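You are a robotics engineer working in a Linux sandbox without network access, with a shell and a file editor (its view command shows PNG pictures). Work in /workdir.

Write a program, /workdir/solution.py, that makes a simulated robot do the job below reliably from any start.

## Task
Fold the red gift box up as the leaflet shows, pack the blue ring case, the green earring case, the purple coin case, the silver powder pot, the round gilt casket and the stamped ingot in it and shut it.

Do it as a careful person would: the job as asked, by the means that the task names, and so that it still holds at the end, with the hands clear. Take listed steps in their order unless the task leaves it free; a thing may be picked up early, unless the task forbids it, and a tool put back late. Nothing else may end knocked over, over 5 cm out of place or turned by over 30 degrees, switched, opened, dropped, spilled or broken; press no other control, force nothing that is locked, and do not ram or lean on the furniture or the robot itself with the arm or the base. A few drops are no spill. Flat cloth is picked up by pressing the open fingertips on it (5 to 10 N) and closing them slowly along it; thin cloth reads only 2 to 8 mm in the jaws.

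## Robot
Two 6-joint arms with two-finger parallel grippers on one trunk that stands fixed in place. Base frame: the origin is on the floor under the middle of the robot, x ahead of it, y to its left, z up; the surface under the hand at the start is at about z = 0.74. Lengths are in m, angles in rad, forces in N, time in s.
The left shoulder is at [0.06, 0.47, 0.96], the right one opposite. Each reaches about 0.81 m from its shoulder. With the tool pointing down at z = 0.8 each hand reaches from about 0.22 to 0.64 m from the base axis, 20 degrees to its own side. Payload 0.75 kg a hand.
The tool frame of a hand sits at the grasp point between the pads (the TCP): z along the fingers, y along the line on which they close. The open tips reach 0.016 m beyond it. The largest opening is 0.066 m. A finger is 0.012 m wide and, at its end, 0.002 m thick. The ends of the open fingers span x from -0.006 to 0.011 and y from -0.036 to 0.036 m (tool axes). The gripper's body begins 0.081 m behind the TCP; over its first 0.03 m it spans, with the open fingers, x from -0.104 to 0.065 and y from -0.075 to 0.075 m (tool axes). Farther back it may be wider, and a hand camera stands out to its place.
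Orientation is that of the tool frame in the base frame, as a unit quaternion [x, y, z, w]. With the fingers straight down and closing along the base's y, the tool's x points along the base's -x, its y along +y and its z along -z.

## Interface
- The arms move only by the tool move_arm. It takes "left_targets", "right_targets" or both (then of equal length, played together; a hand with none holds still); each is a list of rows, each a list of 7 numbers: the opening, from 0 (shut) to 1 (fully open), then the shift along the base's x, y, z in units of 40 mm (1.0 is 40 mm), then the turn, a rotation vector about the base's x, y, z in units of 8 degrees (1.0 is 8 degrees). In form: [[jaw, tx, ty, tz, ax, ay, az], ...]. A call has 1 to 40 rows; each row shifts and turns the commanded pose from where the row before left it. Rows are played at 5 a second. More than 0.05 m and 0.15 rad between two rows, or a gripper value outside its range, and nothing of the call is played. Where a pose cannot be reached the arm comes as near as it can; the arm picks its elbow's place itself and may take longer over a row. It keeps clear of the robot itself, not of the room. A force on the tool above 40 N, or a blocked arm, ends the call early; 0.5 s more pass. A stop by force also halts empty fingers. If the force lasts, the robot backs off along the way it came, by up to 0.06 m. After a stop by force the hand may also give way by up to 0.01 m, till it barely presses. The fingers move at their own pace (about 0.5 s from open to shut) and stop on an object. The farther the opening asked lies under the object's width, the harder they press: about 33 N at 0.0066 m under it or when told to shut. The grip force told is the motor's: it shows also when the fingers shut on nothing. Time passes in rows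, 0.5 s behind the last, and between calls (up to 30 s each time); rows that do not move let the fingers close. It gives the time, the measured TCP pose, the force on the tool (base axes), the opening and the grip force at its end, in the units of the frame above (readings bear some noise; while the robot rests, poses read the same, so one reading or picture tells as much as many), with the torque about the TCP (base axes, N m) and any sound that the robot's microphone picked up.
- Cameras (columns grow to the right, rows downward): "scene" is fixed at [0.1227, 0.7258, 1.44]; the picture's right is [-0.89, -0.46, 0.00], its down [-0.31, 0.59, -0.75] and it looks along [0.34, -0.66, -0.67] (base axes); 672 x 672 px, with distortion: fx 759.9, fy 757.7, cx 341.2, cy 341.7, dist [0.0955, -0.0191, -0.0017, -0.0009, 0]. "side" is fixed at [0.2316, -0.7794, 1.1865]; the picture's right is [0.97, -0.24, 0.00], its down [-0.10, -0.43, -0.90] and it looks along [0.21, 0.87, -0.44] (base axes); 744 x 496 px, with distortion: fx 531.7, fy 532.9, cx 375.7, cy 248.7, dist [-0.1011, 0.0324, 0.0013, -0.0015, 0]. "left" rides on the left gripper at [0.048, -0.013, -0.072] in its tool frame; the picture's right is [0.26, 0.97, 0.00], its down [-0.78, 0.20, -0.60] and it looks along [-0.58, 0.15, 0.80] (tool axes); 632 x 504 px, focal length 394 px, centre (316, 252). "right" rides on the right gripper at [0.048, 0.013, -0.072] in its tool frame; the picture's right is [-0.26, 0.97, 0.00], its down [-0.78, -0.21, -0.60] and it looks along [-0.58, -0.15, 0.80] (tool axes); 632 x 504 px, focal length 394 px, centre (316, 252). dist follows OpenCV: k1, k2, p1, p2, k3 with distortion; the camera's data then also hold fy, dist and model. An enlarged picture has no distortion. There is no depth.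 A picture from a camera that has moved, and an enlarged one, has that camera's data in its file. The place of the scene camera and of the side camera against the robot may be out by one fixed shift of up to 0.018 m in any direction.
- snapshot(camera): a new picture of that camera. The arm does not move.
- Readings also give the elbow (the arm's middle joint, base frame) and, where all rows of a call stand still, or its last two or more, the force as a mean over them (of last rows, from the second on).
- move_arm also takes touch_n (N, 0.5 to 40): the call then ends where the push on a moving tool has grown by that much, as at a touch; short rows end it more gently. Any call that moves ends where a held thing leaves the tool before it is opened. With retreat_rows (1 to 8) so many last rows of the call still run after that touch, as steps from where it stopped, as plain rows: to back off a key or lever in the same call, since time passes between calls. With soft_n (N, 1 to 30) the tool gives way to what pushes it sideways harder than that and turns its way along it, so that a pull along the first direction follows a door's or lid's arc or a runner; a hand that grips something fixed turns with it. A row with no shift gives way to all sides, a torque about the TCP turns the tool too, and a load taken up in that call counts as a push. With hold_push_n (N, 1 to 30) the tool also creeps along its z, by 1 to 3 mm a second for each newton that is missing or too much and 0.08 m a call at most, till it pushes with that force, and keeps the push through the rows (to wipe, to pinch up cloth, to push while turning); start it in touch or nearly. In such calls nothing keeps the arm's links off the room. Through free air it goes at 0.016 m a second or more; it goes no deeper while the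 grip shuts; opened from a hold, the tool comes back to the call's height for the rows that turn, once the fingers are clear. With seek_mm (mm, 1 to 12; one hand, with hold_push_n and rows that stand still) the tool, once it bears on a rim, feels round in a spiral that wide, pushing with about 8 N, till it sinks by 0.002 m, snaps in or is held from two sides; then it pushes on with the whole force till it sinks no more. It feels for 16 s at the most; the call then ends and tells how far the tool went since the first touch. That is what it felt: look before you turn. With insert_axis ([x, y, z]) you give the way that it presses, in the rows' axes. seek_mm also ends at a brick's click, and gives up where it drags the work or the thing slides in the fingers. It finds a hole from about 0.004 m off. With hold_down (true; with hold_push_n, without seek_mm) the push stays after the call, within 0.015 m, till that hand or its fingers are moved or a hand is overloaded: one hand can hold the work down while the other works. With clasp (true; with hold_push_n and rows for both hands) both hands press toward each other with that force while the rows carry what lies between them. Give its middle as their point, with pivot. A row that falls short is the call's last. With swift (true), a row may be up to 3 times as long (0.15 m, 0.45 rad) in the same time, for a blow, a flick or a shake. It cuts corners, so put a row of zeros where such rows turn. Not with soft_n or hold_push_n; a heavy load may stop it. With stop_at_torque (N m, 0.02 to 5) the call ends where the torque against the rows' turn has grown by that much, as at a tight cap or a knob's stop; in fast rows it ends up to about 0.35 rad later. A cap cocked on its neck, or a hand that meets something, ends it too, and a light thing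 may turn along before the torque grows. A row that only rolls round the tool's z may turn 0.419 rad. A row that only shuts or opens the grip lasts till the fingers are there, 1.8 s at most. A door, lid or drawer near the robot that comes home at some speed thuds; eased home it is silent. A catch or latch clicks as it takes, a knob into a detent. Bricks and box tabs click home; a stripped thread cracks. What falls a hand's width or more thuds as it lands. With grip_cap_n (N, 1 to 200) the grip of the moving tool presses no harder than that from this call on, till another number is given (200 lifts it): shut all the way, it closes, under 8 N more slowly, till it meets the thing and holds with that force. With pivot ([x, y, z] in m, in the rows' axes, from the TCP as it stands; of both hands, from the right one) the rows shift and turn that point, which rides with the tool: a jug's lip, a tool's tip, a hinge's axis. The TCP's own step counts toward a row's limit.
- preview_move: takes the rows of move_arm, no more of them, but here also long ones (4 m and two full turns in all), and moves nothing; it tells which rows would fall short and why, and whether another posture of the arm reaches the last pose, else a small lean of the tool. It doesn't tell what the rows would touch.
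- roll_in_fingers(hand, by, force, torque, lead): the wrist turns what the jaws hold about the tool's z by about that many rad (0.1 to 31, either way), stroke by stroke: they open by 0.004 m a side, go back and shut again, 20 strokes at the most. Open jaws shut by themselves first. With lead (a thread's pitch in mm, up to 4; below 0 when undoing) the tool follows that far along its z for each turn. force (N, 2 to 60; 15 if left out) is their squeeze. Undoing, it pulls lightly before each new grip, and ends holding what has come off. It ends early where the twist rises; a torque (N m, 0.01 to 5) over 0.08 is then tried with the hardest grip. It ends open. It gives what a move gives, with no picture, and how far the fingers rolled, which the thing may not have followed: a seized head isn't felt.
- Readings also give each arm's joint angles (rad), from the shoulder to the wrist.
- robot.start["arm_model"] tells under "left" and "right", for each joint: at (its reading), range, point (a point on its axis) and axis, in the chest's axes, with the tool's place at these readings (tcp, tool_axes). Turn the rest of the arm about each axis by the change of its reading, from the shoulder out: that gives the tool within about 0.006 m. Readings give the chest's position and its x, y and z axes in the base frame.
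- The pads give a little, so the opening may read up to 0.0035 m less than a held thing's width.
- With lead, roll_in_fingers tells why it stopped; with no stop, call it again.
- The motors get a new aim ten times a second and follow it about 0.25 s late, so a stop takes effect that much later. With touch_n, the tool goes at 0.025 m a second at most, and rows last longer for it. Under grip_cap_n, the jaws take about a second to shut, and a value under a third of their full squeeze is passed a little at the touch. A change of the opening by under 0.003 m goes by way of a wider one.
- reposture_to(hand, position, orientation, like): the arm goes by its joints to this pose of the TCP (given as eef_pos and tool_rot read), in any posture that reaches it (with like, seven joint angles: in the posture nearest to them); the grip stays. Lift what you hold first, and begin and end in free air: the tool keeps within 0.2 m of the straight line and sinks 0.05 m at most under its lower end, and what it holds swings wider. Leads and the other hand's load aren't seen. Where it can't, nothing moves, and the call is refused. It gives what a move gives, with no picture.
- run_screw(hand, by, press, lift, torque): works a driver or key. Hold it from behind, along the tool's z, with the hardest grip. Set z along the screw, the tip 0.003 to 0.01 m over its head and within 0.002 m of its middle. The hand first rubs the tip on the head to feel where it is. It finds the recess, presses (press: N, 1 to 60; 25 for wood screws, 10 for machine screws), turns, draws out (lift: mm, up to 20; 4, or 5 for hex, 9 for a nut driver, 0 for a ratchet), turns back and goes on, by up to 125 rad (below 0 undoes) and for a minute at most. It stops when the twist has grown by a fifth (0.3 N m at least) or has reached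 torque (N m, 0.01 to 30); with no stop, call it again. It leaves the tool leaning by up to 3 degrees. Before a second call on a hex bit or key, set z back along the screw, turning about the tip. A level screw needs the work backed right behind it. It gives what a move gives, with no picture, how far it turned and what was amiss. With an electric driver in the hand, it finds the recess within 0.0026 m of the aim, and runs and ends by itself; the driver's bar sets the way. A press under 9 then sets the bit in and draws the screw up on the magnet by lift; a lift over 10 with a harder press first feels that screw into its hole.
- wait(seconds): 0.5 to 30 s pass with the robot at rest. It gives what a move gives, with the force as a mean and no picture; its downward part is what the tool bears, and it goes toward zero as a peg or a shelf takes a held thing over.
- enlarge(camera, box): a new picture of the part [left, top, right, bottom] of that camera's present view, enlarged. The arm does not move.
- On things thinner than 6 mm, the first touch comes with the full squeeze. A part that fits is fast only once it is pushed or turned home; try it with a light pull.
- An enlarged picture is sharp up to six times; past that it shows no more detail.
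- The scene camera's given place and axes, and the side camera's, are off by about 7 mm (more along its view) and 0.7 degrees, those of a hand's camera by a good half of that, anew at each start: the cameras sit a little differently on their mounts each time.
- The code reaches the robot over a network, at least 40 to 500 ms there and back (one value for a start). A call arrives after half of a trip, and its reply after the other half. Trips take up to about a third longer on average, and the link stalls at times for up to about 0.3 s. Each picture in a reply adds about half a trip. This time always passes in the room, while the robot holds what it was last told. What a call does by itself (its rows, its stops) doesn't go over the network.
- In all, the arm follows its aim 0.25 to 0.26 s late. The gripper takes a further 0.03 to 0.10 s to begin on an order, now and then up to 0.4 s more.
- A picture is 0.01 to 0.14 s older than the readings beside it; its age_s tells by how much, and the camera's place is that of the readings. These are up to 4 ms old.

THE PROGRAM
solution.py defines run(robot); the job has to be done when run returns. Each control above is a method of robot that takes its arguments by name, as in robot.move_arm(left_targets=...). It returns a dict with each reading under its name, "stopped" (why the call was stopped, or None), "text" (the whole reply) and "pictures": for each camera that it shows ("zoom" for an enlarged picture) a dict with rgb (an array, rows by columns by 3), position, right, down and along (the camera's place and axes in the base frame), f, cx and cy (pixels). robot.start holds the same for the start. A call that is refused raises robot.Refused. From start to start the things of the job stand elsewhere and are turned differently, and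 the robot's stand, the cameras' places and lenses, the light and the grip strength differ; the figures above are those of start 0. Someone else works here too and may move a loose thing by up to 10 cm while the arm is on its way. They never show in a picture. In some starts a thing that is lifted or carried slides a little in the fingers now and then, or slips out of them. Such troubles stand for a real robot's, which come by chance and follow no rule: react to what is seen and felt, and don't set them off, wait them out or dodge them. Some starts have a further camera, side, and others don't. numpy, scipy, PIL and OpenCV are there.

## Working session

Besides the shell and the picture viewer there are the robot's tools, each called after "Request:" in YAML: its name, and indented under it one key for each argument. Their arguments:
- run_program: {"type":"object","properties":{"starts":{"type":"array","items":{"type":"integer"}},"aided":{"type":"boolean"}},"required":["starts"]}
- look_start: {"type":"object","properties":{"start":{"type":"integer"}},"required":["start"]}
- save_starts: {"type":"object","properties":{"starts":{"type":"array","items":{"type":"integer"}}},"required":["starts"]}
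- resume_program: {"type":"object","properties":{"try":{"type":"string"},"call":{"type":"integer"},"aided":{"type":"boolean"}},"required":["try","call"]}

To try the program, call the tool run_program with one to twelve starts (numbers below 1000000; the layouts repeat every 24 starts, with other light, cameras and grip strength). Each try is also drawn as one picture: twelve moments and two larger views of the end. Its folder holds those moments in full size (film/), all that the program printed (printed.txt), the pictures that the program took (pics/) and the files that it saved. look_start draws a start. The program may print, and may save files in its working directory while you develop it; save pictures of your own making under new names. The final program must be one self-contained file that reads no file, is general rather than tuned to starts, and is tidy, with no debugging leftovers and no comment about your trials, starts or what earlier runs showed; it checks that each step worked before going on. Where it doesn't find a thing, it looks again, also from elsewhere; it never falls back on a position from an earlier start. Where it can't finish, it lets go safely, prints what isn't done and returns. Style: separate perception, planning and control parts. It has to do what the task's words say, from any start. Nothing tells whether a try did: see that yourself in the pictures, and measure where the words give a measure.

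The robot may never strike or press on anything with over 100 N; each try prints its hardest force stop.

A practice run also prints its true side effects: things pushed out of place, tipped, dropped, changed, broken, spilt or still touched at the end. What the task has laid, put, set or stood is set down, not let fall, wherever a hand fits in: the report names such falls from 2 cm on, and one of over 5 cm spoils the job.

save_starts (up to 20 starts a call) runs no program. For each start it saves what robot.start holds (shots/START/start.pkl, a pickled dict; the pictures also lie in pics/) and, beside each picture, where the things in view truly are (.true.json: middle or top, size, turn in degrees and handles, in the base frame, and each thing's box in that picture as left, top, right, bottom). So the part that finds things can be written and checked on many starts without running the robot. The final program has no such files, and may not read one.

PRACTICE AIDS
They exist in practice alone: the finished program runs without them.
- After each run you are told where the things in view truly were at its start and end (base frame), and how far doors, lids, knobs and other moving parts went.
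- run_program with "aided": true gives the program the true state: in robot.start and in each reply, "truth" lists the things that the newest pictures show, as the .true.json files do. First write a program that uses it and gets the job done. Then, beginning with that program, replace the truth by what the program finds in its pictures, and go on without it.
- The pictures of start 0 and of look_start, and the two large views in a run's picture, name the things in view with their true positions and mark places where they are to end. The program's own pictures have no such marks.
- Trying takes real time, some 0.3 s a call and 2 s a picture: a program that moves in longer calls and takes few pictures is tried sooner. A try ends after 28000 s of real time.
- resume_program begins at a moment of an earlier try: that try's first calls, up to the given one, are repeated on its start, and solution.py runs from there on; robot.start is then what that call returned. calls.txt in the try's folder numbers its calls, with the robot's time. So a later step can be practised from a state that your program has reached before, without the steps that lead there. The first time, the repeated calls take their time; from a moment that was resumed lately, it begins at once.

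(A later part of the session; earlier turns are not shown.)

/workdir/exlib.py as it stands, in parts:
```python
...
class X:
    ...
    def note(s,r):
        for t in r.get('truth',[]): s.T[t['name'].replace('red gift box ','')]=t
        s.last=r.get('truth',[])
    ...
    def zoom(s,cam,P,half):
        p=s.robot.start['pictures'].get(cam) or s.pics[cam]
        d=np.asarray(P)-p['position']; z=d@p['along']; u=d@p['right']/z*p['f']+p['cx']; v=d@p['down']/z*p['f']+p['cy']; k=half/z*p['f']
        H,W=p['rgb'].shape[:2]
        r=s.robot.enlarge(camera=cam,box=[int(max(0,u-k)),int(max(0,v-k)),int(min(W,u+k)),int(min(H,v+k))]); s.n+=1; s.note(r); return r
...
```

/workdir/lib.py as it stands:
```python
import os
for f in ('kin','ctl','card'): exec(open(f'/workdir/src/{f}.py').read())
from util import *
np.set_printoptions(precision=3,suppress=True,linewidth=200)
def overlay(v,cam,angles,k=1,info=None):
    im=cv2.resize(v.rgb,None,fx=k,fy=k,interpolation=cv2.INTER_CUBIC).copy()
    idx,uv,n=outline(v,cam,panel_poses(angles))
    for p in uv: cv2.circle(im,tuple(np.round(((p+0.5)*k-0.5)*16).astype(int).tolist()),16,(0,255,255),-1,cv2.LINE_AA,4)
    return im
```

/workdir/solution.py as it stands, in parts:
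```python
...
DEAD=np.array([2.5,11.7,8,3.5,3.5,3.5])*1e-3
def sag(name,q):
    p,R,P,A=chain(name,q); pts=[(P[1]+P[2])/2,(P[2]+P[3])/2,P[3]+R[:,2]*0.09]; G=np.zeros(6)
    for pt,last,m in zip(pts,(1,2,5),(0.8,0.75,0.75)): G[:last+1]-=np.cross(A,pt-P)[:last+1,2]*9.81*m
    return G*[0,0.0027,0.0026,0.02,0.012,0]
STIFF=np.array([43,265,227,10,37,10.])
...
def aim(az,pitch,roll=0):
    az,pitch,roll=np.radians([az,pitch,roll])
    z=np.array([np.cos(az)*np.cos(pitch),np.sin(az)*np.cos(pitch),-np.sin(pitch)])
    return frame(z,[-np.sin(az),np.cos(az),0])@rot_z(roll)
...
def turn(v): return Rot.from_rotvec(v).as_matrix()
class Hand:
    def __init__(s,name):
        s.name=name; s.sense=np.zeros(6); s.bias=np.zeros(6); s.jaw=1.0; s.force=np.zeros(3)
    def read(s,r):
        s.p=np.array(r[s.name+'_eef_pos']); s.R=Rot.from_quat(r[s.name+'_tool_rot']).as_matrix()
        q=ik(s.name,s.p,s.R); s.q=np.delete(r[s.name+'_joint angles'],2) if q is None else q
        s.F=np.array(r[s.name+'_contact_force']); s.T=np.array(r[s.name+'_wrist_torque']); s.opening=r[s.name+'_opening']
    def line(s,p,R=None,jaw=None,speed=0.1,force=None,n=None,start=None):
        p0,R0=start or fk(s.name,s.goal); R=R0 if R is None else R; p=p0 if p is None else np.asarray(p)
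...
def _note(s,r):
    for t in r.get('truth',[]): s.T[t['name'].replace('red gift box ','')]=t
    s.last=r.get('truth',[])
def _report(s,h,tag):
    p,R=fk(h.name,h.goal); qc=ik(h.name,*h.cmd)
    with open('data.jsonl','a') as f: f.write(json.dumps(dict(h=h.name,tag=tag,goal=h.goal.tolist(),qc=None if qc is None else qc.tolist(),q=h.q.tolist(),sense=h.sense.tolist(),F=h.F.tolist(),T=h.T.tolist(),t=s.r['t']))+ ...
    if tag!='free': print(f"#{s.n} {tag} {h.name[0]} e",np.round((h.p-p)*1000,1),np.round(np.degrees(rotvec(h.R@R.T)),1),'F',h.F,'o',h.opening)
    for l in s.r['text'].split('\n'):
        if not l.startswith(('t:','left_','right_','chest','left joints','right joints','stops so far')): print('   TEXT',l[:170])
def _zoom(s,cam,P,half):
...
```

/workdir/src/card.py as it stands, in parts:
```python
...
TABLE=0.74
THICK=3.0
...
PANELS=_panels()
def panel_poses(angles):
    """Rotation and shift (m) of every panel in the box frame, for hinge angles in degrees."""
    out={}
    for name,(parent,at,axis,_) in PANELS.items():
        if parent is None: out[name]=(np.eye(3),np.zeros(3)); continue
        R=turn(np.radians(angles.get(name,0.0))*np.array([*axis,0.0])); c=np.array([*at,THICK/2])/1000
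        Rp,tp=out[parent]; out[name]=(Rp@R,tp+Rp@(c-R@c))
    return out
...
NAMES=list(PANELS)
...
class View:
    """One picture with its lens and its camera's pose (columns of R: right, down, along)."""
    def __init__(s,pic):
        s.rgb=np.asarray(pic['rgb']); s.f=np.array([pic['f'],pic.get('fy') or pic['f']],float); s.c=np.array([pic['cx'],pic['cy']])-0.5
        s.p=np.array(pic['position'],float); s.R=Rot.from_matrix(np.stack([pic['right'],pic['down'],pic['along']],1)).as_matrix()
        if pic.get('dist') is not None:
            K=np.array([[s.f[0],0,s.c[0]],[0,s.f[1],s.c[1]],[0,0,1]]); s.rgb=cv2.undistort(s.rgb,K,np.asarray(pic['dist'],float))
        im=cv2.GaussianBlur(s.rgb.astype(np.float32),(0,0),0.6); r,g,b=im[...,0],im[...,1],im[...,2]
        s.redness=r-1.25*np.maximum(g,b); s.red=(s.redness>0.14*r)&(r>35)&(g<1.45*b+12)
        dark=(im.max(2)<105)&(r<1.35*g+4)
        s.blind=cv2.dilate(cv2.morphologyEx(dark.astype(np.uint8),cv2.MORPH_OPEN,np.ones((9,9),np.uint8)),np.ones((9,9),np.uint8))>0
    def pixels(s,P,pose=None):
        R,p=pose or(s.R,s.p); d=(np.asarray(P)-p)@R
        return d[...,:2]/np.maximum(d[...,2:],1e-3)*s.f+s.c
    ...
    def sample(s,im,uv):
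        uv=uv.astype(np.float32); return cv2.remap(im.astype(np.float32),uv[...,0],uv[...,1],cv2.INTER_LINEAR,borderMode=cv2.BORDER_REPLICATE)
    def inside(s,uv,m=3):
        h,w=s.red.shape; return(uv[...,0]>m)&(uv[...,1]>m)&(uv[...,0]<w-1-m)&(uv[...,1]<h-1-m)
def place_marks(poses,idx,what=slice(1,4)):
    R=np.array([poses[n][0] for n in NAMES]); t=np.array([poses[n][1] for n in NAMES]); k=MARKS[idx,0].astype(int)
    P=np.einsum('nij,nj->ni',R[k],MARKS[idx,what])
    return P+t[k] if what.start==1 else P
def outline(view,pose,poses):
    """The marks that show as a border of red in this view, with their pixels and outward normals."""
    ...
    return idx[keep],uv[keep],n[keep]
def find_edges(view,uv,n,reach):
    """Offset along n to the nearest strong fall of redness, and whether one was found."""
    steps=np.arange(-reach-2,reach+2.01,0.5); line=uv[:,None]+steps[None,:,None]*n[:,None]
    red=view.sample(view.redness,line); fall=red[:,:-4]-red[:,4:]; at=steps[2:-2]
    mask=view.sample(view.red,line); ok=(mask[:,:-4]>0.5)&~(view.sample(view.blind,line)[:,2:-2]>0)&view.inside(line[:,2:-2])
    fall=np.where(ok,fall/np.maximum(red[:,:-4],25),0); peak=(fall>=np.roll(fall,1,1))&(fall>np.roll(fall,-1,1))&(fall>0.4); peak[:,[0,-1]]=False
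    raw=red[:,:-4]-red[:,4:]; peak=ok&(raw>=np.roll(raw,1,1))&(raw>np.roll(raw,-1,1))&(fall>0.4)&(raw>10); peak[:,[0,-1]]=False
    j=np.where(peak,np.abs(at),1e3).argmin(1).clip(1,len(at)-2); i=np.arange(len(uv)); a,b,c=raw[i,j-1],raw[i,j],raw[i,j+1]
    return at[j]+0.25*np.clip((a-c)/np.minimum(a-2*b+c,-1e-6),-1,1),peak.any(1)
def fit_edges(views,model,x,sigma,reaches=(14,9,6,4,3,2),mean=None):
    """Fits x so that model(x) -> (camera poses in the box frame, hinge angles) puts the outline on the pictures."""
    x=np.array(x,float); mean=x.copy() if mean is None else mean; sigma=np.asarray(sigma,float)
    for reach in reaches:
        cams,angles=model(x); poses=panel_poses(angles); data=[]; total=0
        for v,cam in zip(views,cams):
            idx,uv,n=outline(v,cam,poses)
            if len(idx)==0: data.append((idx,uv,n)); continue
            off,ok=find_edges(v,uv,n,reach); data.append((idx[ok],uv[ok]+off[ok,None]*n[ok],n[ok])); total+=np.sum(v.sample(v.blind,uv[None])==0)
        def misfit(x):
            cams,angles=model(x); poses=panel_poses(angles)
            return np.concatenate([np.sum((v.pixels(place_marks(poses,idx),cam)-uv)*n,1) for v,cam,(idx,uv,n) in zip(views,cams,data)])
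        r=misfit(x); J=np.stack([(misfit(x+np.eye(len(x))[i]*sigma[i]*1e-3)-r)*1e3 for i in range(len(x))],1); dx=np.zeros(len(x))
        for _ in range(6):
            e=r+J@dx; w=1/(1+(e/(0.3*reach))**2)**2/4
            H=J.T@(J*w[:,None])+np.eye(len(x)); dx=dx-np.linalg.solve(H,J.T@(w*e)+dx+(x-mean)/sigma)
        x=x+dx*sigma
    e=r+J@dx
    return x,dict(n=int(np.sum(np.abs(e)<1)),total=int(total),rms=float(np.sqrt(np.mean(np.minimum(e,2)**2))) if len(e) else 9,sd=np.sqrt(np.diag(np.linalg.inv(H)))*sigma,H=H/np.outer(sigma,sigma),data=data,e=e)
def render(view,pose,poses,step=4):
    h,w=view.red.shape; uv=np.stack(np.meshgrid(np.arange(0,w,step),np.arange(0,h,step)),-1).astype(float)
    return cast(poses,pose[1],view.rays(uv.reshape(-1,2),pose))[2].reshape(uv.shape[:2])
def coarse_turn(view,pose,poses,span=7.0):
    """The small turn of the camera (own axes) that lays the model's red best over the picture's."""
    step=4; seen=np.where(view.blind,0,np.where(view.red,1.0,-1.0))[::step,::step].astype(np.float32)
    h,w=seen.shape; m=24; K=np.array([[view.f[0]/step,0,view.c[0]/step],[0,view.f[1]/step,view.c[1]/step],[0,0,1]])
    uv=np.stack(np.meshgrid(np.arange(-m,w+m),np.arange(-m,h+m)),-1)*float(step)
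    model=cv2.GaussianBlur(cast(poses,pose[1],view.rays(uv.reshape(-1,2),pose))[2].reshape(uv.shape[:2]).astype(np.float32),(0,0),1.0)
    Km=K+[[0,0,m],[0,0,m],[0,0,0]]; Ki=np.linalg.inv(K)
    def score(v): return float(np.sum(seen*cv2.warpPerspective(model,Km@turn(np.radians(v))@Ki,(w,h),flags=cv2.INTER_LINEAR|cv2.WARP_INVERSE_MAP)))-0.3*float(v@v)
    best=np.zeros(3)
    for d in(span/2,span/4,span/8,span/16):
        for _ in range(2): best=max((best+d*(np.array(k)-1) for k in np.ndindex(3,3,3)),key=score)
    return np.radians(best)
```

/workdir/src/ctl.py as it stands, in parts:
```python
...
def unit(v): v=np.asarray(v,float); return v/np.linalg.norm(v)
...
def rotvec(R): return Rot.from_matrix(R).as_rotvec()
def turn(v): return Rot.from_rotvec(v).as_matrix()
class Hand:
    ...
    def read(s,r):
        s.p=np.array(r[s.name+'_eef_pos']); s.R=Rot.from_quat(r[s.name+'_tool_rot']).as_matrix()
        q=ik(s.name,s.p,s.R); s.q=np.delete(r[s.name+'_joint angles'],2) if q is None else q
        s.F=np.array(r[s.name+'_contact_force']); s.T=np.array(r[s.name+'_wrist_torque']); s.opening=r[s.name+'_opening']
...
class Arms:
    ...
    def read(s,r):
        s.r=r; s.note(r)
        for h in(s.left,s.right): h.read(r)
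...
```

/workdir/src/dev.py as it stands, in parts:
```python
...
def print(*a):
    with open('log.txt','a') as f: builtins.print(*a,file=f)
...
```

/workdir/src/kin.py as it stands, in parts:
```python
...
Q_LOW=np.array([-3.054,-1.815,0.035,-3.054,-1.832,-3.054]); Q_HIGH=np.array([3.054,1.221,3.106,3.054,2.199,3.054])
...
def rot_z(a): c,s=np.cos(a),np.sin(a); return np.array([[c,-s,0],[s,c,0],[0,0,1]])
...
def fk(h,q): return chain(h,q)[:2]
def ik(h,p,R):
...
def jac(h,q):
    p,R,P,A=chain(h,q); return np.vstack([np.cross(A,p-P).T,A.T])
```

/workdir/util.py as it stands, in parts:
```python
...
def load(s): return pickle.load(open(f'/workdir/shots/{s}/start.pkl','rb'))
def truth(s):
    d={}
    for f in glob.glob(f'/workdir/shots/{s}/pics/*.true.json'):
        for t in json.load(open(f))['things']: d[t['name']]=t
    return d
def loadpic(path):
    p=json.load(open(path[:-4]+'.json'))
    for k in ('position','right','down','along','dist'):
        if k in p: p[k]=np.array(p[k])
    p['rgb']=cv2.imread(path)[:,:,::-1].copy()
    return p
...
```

```bash
cd /workdir
python3 - <<'EOF'
s=open('src/card.py').read()
a=s.index('def fit_edges'); b=s.index('def render')
s=s[:a]+'''def robust_fit(match,mean,root,u=None,reaches=(14,9,6,4,3,2)):
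    """Fits z = mean + root @ u (u standard normal) to picture edges. match(z, reach) gives the misfit function and the count sought."""
    u=np.zeros(len(mean)) if u is None else u; one=np.eye(len(mean))
    for reach in reaches:
        z=mean+root@u; misfit,sought=match(z,reach); r=misfit(z)
        J=np.stack([(misfit(z+root[:,i]*1e-3)-r)*1e3 for i in range(len(z))],1); du=np.zeros(len(z))
        for _ in range(6):
            e=r+J@du; w=1/(1+(e/(0.3*reach))**2)**2/4
            H=J.T@(J*w[:,None])+one; du=du-np.linalg.solve(H,J.T@(w*e)+du+u)
        u=u+du
    return mean+root@u,root@np.linalg.inv(H)@root.T,int(np.sum(np.abs(r+J@du)<1.2)),int(sought)
def match_card(view,cam,angles,reach):
    idx,uv,n=outline(view,cam,panel_poses(angles))
    if len(idx)==0: return(lambda cam,angles:np.zeros(0)),0
    off,ok=find_edges(view,uv,n,reach); sought=np.sum(view.sample(view.blind,uv[None])==0)
    idx,uv,n=idx[ok],(uv+off[:,None]*n)[ok],n[ok]
    return(lambda cam,angles:np.sum((view.pixels(place_marks(panel_poses(angles),idx),cam)-uv)*n,1)),sought
FINGER=np.array([[8.07,1.78,16],[8.07,0,16],[-1.79,0,16],[13.32,13.15,-10],[-10.98,2.46,-10]])/1000
def finger_marks(opening):
    u=np.linspace(0.12,0.88,10)[:,None]; P=[]; T=[]; inner=[]
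    for s in(-1,1):
        V=FINGER*[1,s,1]+[0,s*opening/2,0]
        for i,j in((0,3),(1,2),(2,4)):
            P.append(V[i]+(V[j]-V[i])*u); T.append(unit(V[j]-V[i])+0*u); inner.append(np.array([0.003,s*(opening/2+0.002),0.004])+0*u)
    return np.vstack(P),np.vstack(T),np.vstack(inner)
def match_fingers(view,cam,opening,reach):
    P,T,inner=finger_marks(opening); uv=view.pixels(P,cam); t=view.pixels(P+1e-4*T,cam)-uv
    n=np.c_[t[:,1],-t[:,0]]/np.linalg.norm(t,axis=1)[:,None]; n*=np.sign(np.sum((view.pixels(inner,cam)-uv)*n,1))[:,None]
    off,ok=find_edges(view,uv,n,reach,blind=False); uv=uv+off[:,None]*n; ok&=view.sample(view.blind,(uv+7*n)[None])[0]>0
    return(lambda cam:np.sum((view.pixels(P[ok],cam)-uv[ok])*n[ok],1)),len(P)
def finger_shift(view,cam,opening):
    """The shift of the camera across its view that best puts the fingers on the dark parts of the picture."""
    P,T,inner=finger_marks(opening); uv=view.pixels(P,cam); t=view.pixels(P+1e-4*T,cam)-uv
    n=np.c_[t[:,1],-t[:,0]]/np.linalg.norm(t,axis=1)[:,None]; n*=np.sign(np.sum((view.pixels(inner,cam)-uv)*n,1))[:,None]
    dark=cv2.GaussianBlur(view.dark.astype(np.float32),(0,0),3); steps=np.arange(-0.012,0.0121,0.0015)
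    shifts=np.stack(np.meshgrid(steps,steps,steps[::2]),-1).reshape(-1,3)@cam[0].T; uv=view.pixels(P[None]-shifts[:,None],cam)
    return shifts[np.argmax((view.sample(dark,uv+4*n)-view.sample(dark,uv-4*n)).sum(1))]
'''+s[s.index('def coarse_turn'):]
s=s.replace("def find_edges(view,uv,n,reach):","def find_edges(view,uv,n,reach,blind=True):").replace("~(view.sample(view.blind,line)[:,2:-2]>0)","~(blind&(view.sample(view.blind,line)[:,2:-2]>0))")
s=s.replace("; peak=(fall>=np.roll(fall,1,1))&(fall>np.roll(fall,-1,1))&(fall>0.4); peak[:,[0,-1]]=False\n","\n")
s=s.replace("        dark=(im.max(2)<105)&(r<1.35*g+4)\n        s.blind=cv2.dilate(cv2.morphologyEx(dark.astype","        s.dark=(im.max(2)<105)&(r<1.35*g+4)\n        s.blind=cv2.dilate(cv2.morphologyEx(s.dark.astype")
open('src/card.py','w').write(s)
EOF
cat > src/est.py <<'EOF'
HINGES=NAMES[1:]
TIP=np.array([0.0031,0,0.016])
def table_map(views,res=0.004,x=(0.1,0.8),y=(-0.5,0.55)):
    """Evidence of red on the table's plane: above 0 red, under 0 something else."""
    X,Y=np.meshgrid(np.arange(*x,res),np.arange(*y,res),indexing='ij'); P=np.stack([X,Y,np.full_like(X,TABLE+THICK/1000)],-1); total=np.zeros(X.shape,np.float32)
    for v in views:
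        uv=v.pixels(P); total+=v.inside(uv)*v.sample(np.where(v.blind,0,np.where(v.red,1,-1)),uv)
    return np.clip(total,-1,1),np.array([x[0],y[0]])
def find_blank(views,res=0.004):
    """Place and turn of the flat blank, and the share of its area that was seen red."""
    seen,origin=table_map(views,res); m=80; seen=np.pad(seen,m); best=(-np.inf,)
    for yaw in np.radians(np.arange(-180,180,3)):
        mask=np.zeros((2*m+1,2*m+1),np.float32)
        for _,_,_,polys in PANELS.values():
            for poly in polys: cv2.fillConvexPoly(mask,np.round(((np.array(poly)/1000@rot_z(yaw)[:2,:2].T)/res+m)[:,::-1]*8).astype(np.int32),1.0,shift=3)
        score=cv2.matchTemplate(seen,mask,cv2.TM_CCORR); i=np.unravel_index(score.argmax(),score.shape)
        if score[i]>best[0]: best=(score[i],np.r_[origin+np.array(i)*res,yaw],score[i]/mask.sum())
    return best[1],best[2]
class Estimate:
    """Kalman filter over both arms' calibration, the box's place and its hinge angles."""
    ARM={'left':slice(0,15),'right':slice(15,30)}; BOX=slice(30,33); FOLD=slice(33,None)
    def __init__(s):
        arm=[.015,.01,.01,.05,.03,.04]+[.008]*3+[.004]*3+[.004]*3
        s.x=np.zeros(33+len(HINGES)); s.P=np.diag(np.r_[arm,arm,.015,.015,.05,[0.05]*len(HINGES)]**2); s.last={}; s.fingers=set()
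    def tool(s,h,q,x=None):
        c=(s.x if x is None else x)[s.ARM[h]]; p,R=fk(h,q+c[:6]); return p+c[12:],R
    def tips(s,h,q):
        p,R=s.tool(h,q); return p+R@TIP,R
    def joints(s,h,p,R):
        c=s.x[s.ARM[h]]; q=ik(h,p-R@TIP-c[12:],R); return None if q is None else q-c[:6]
    def mount(s,h,x=None):
        c=(s.x if x is None else x)[s.ARM[h]]; k=1 if h=='left' else -1
        R=Rot.from_matrix([[0.2562*k,-0.7758,-0.5766],[0.9666,0.2056*k,0.1527*k],[0,-0.5965,0.8026]]).as_matrix()
        return R@turn(c[6:9]),np.array([0.048,-0.013*k,-0.072])+c[9:12]
    def camera(s,h,q,x=None):
        p,R=s.tool(h,q,x); Rm,pm=s.mount(h,x); return R@Rm,p+R@pm
    def box(s,x=None):
        b=(s.x if x is None else x)[s.BOX]; return rot_z(b[2]),np.array([b[0],b[1],TABLE])
    def angles(s): return dict(zip(HINGES,s.x[s.FOLD]))
    def _reset(s,i,value,sd):
        s.x[i]=value; s.P[i,:]=0; s.P[:,i]=0; s.P[i,i]=sd**2
    def expect(s,hinge,angle,sd): s._reset(33+HINGES.index(hinge),angle,sd)
    def disturb(s,shift,yaw,to=None):
        if to is not None: s.x[s.BOX]=to
        s.P[s.BOX,s.BOX]+=np.diag([shift,shift,np.radians(yaw)])**2
    def _slope(s,f,x):
        z=f(x); return z,np.stack([(f(x+d)-z)*1e6 for d in np.eye(len(x))*1e-6],1)
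    def _absorb(s,f,noise,fit,least):
        z0,H=s._slope(f,s.x); S=H@s.P@H.T+np.diag(noise)**2; z,C,hits,sought=fit(z0,np.linalg.cholesky(S))
        far=float((z-z0)@np.linalg.solve(S,z-z0)); s.info=(hits,sought,round(far,1))
        if not least(hits,sought): return False
        gain=np.linalg.inv(C)-np.linalg.inv(S); pull=np.linalg.solve(C,z-z0); x=s.x
        for _ in range(3):
            zi,H=s._slope(f,x); S=H@s.P@H.T+np.diag(noise)**2; K=s.P@H.T@np.linalg.inv(S); C=np.linalg.inv(gain+np.linalg.inv(S)); zi=zi+H@(s.x-x)
            x=s.x+K@C@(pull-gain@(zi-z0))
        s.x=x; s.P=s.P-K@(S-C)@K.T; s.P=(s.P+s.P.T)/2
        return True
    def see_fingers(s,h,view,opening):
        R0,p0=s.mount(h); cam=lambda z:(R0@turn(z[:3]),z[3:])
        def f(x): R,p=s.mount(h,x); return np.r_[rotvec(R0.T@R),p]
        def match(z,reach):
            misfit,sought=match_fingers(view,cam(z),opening,reach); return(lambda z:misfit(cam(z))),sought
        def fit(z0,root):
            if h in s.fingers: return robust_fit(match,z0,root,reaches=(6,3,2))
            return robust_fit(match,z0,root,np.linalg.solve(root,np.r_[0,0,0,finger_shift(view,(R0,p0),opening)]),(9,6,4,3,2))
        if s._absorb(f,[0.001]*3+[0.0002]*3,fit,lambda hits,sought:hits>=30): s.fingers.add(h)
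    def see_box(s,h,q,view):
        i=s.ARM[h].start+12; way=min(1.0,np.linalg.norm(q-s.last.get(h,q))); s.last[h]=q; s.P[i:i+3,i:i+3]+=np.eye(3)*way*0.0007**2
        def relative(x):
            R,p=s.camera(h,q,x); RB,pB=s.box(x); return RB.T@R,RB.T@(p-pB)
        R0,p0=relative(s.x); split=lambda z:((R0@turn(z[:3]),z[3:6]),dict(zip(HINGES,z[6:])))
        def f(x): R,p=relative(x); return np.r_[rotvec(R0.T@R),p,x[s.FOLD]]
        def match(z,reach):
            misfit,sought=match_card(view,*split(z),reach); return(lambda z:misfit(*split(z))),sought
        def fit(z0,root):
            S=root@root.T; wide=np.sqrt(np.trace(S[:3,:3]))+np.sqrt(np.trace(S[3:6,3:6]))/0.2
            tries=[robust_fit(match,z0,root)]
            if wide>0.04:
                z=z0+np.r_[coarse_turn(view,(R0,p0),panel_poses(s.angles())),np.zeros(len(z0)-3)]
                tries.append(robust_fit(match,z0,root,np.linalg.solve(root,z-z0),(24,16,12,9,6,4,3,2)))
            best=max(tries,key=lambda t:t[2]); s.shown=split(best[0]); return best
        return s._absorb(f,[0.003]*3+[0.0006]*3+[0.03]*len(HINGES),fit,lambda hits,sought:hits>=40 and hits>0.5*sought)
EOF
sed -i "s/('kin','ctl','card')/('kin','ctl','card','est')/" lib.py
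cat > t1.py <<'EOF'
from lib import *
import time
TR={10:(0.429,-0.106,-8.4),17:(0.425,-0.102,-8.5),15:(0.455,-0.056,7.2)}
for s in TR:
    st=load(s); d=f'runs/010_start{s}'; sn=[json.loads(l) for l in open(d+'/snaps.jsonl')]
    fs=sorted(f for f in glob.glob(d+'/pics/*.png') if not os.path.basename(f).startswith('000'))
    t0=time.time(); b,sc=find_blank([View(p) for p in st['pictures'].values()]); print(b[:2],np.degrees(b[2]),sc,TR[s],time.time()-t0)
    E=Estimate(); E.x[E.BOX]=b
    for k in range(8):
      for j in(0,16):
        f,m=fs[k+j],sn[k+j]; v=View(loadpic(f)); q=np.array(m['q']); t0=time.time(); p0=E.tips(m['h'],q)[0]-E.box()[1]
        E.see_fingers(m['h'],v,m['o']); fi=E.info; ok=E.see_box(m['h'],q,v)
        if s==17 or not ok or k==7: print(m['h'],fi,ok,E.info,((E.tips(m['h'],q)[0]-E.box()[1]-p0)*1000).round(1),round(time.time()-t0,1))
    for h in('left','right'): x=E.x[E.ARM[h]]; print(s,h,np.degrees(x[:9]).round(1),(x[9:]*1000).round(1))
    print(E.x[30:32],np.degrees(E.x[32]))
EOF
python3 t1.py
```

```text
[ 0.42 -0.1 ] -9.0 0.93244237 (0.429, -0.106, -8.4) 0.7102372646331787
left (31, 60, 0.1) True (231, 279, 0.5) [ 0.1  0.3 -0.2] 0.3
right (59, 60, 0.1) True (274, 313, 0.9) [-0.2  0.1 -0.1] 0.4
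10 left [ 0.3  0.   0.1 -1.3 -0.1  0.3  0.2 -0.  -0.2] [-0.3  3.2 -3.4 -0.3 -1.2  0.1]
10 right [ 0.5 -0.2 -0.1 -1.  -0.4 -0.5  0.3 -0.4 -0.1] [-6.5 -1.2  5.8 -0.8  1.5 -1.8]
[ 0.43  -0.105] -8.232725524905993
[ 0.432 -0.1  ] -9.0 0.9473937 (0.425, -0.102, -8.5) 0.36597752571105957
left (55, 60, 3.2) True (175, 202, 7.5) [ 8.   9.2 -2.4] 1.1
right (59, 60, 0.7) True (168, 193, 2.5) [-11.4  -8.2  -2.2] 1.2
left (36, 60, 0.4) True (283, 369, 3.2) [-4.3 -4.   1.3] 1.4
right (48, 60, 2.7) True (252, 275, 0.8) [-0.5 -1.1  0.2] 0.3
left (46, 60, 0.2) True (198, 199, 1.3) [0.3 0.2 0.4] 0.3
right (30, 60, 0.1) True (198, 248, 1.0) [-0.4 -0.5 -0.1] 0.3
left (30, 60, 0.0) True (220, 266, 1.3) [-0.4  0.3 -0.6] 0.4
right (48, 60, 0.2) True (167, 187, 0.8) [ 0.2 -0.4 -0.1] 0.4
left (9, 60, 0.0) True (62, 101, 0.4) [ 0.3 -0.2  0.1] 0.4
right (34, 60, 0.0) True (143, 157, 0.2) [-0.1  0.  -0.2] 0.5
left (33, 60, 0.1) True (147, 149, 0.6) [1.  0.2 0.3] 0.4
right (32, 60, 0.1) True (140, 160, 0.1) [-0.1  0.1  0.1] 0.4
left (39, 60, 0.0) True (139, 179, 0.5) [-0.3 -0.   0.1] 0.4
right (38, 60, 0.1) True (248, 279, 0.7) [ 0.5  0.  -0.1] 0.6
left (30, 60, 0.0) True (257, 310, 1.1) [-0.6  0.2 -0.6] 0.6
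right (50, 60, 0.1) True (188, 209, 0.7) [-0.2 -0.   0.1] 0.6
17 left [-1.2 -0.5 -0.2  5.2  0.8  2.9  0.  -0.5 -0. ] [ 5.4 -1.8 -3.6  0.8  2.6 -3.3]
17 right [-0.3  0.   0.3 -0.2  1.2 -3.   0.4 -0.  -0.1] [-2.1  0.2 -1.7 -0.5 -2.2 -0.1]
[ 0.421 -0.106] -8.719620277996283
[ 0.436 -0.056] 6.000000000000001 0.925138 (0.455, -0.056, 7.2) 0.6925392150878906
left (58, 60, 1.8) False (25, 37, 1.0) [0. 0. 0.] 0.8
left (50, 60, 0.0) True (203, 247, 0.4) [0.3 0.  0.1] 0.5
right (60, 60, 0.1) True (194, 233, 1.2) [-0.3  0.2  0.5] 0.5
15 left [ 0.1 -0.1 -0.  -0.4  1.7 -1.2  0.5 -0.1  0.5] [-3.8 -3.7  0.2  1.  -0.8 -0.2]
15 right [ 0.7  0.1 -0.1 -1.4  0.   1.9  0.5  0.2  0.1] [ 3.6 -0.4  0.2 -2.   0.   0.6]
[ 0.451 -0.055] 7.353200169883771
```

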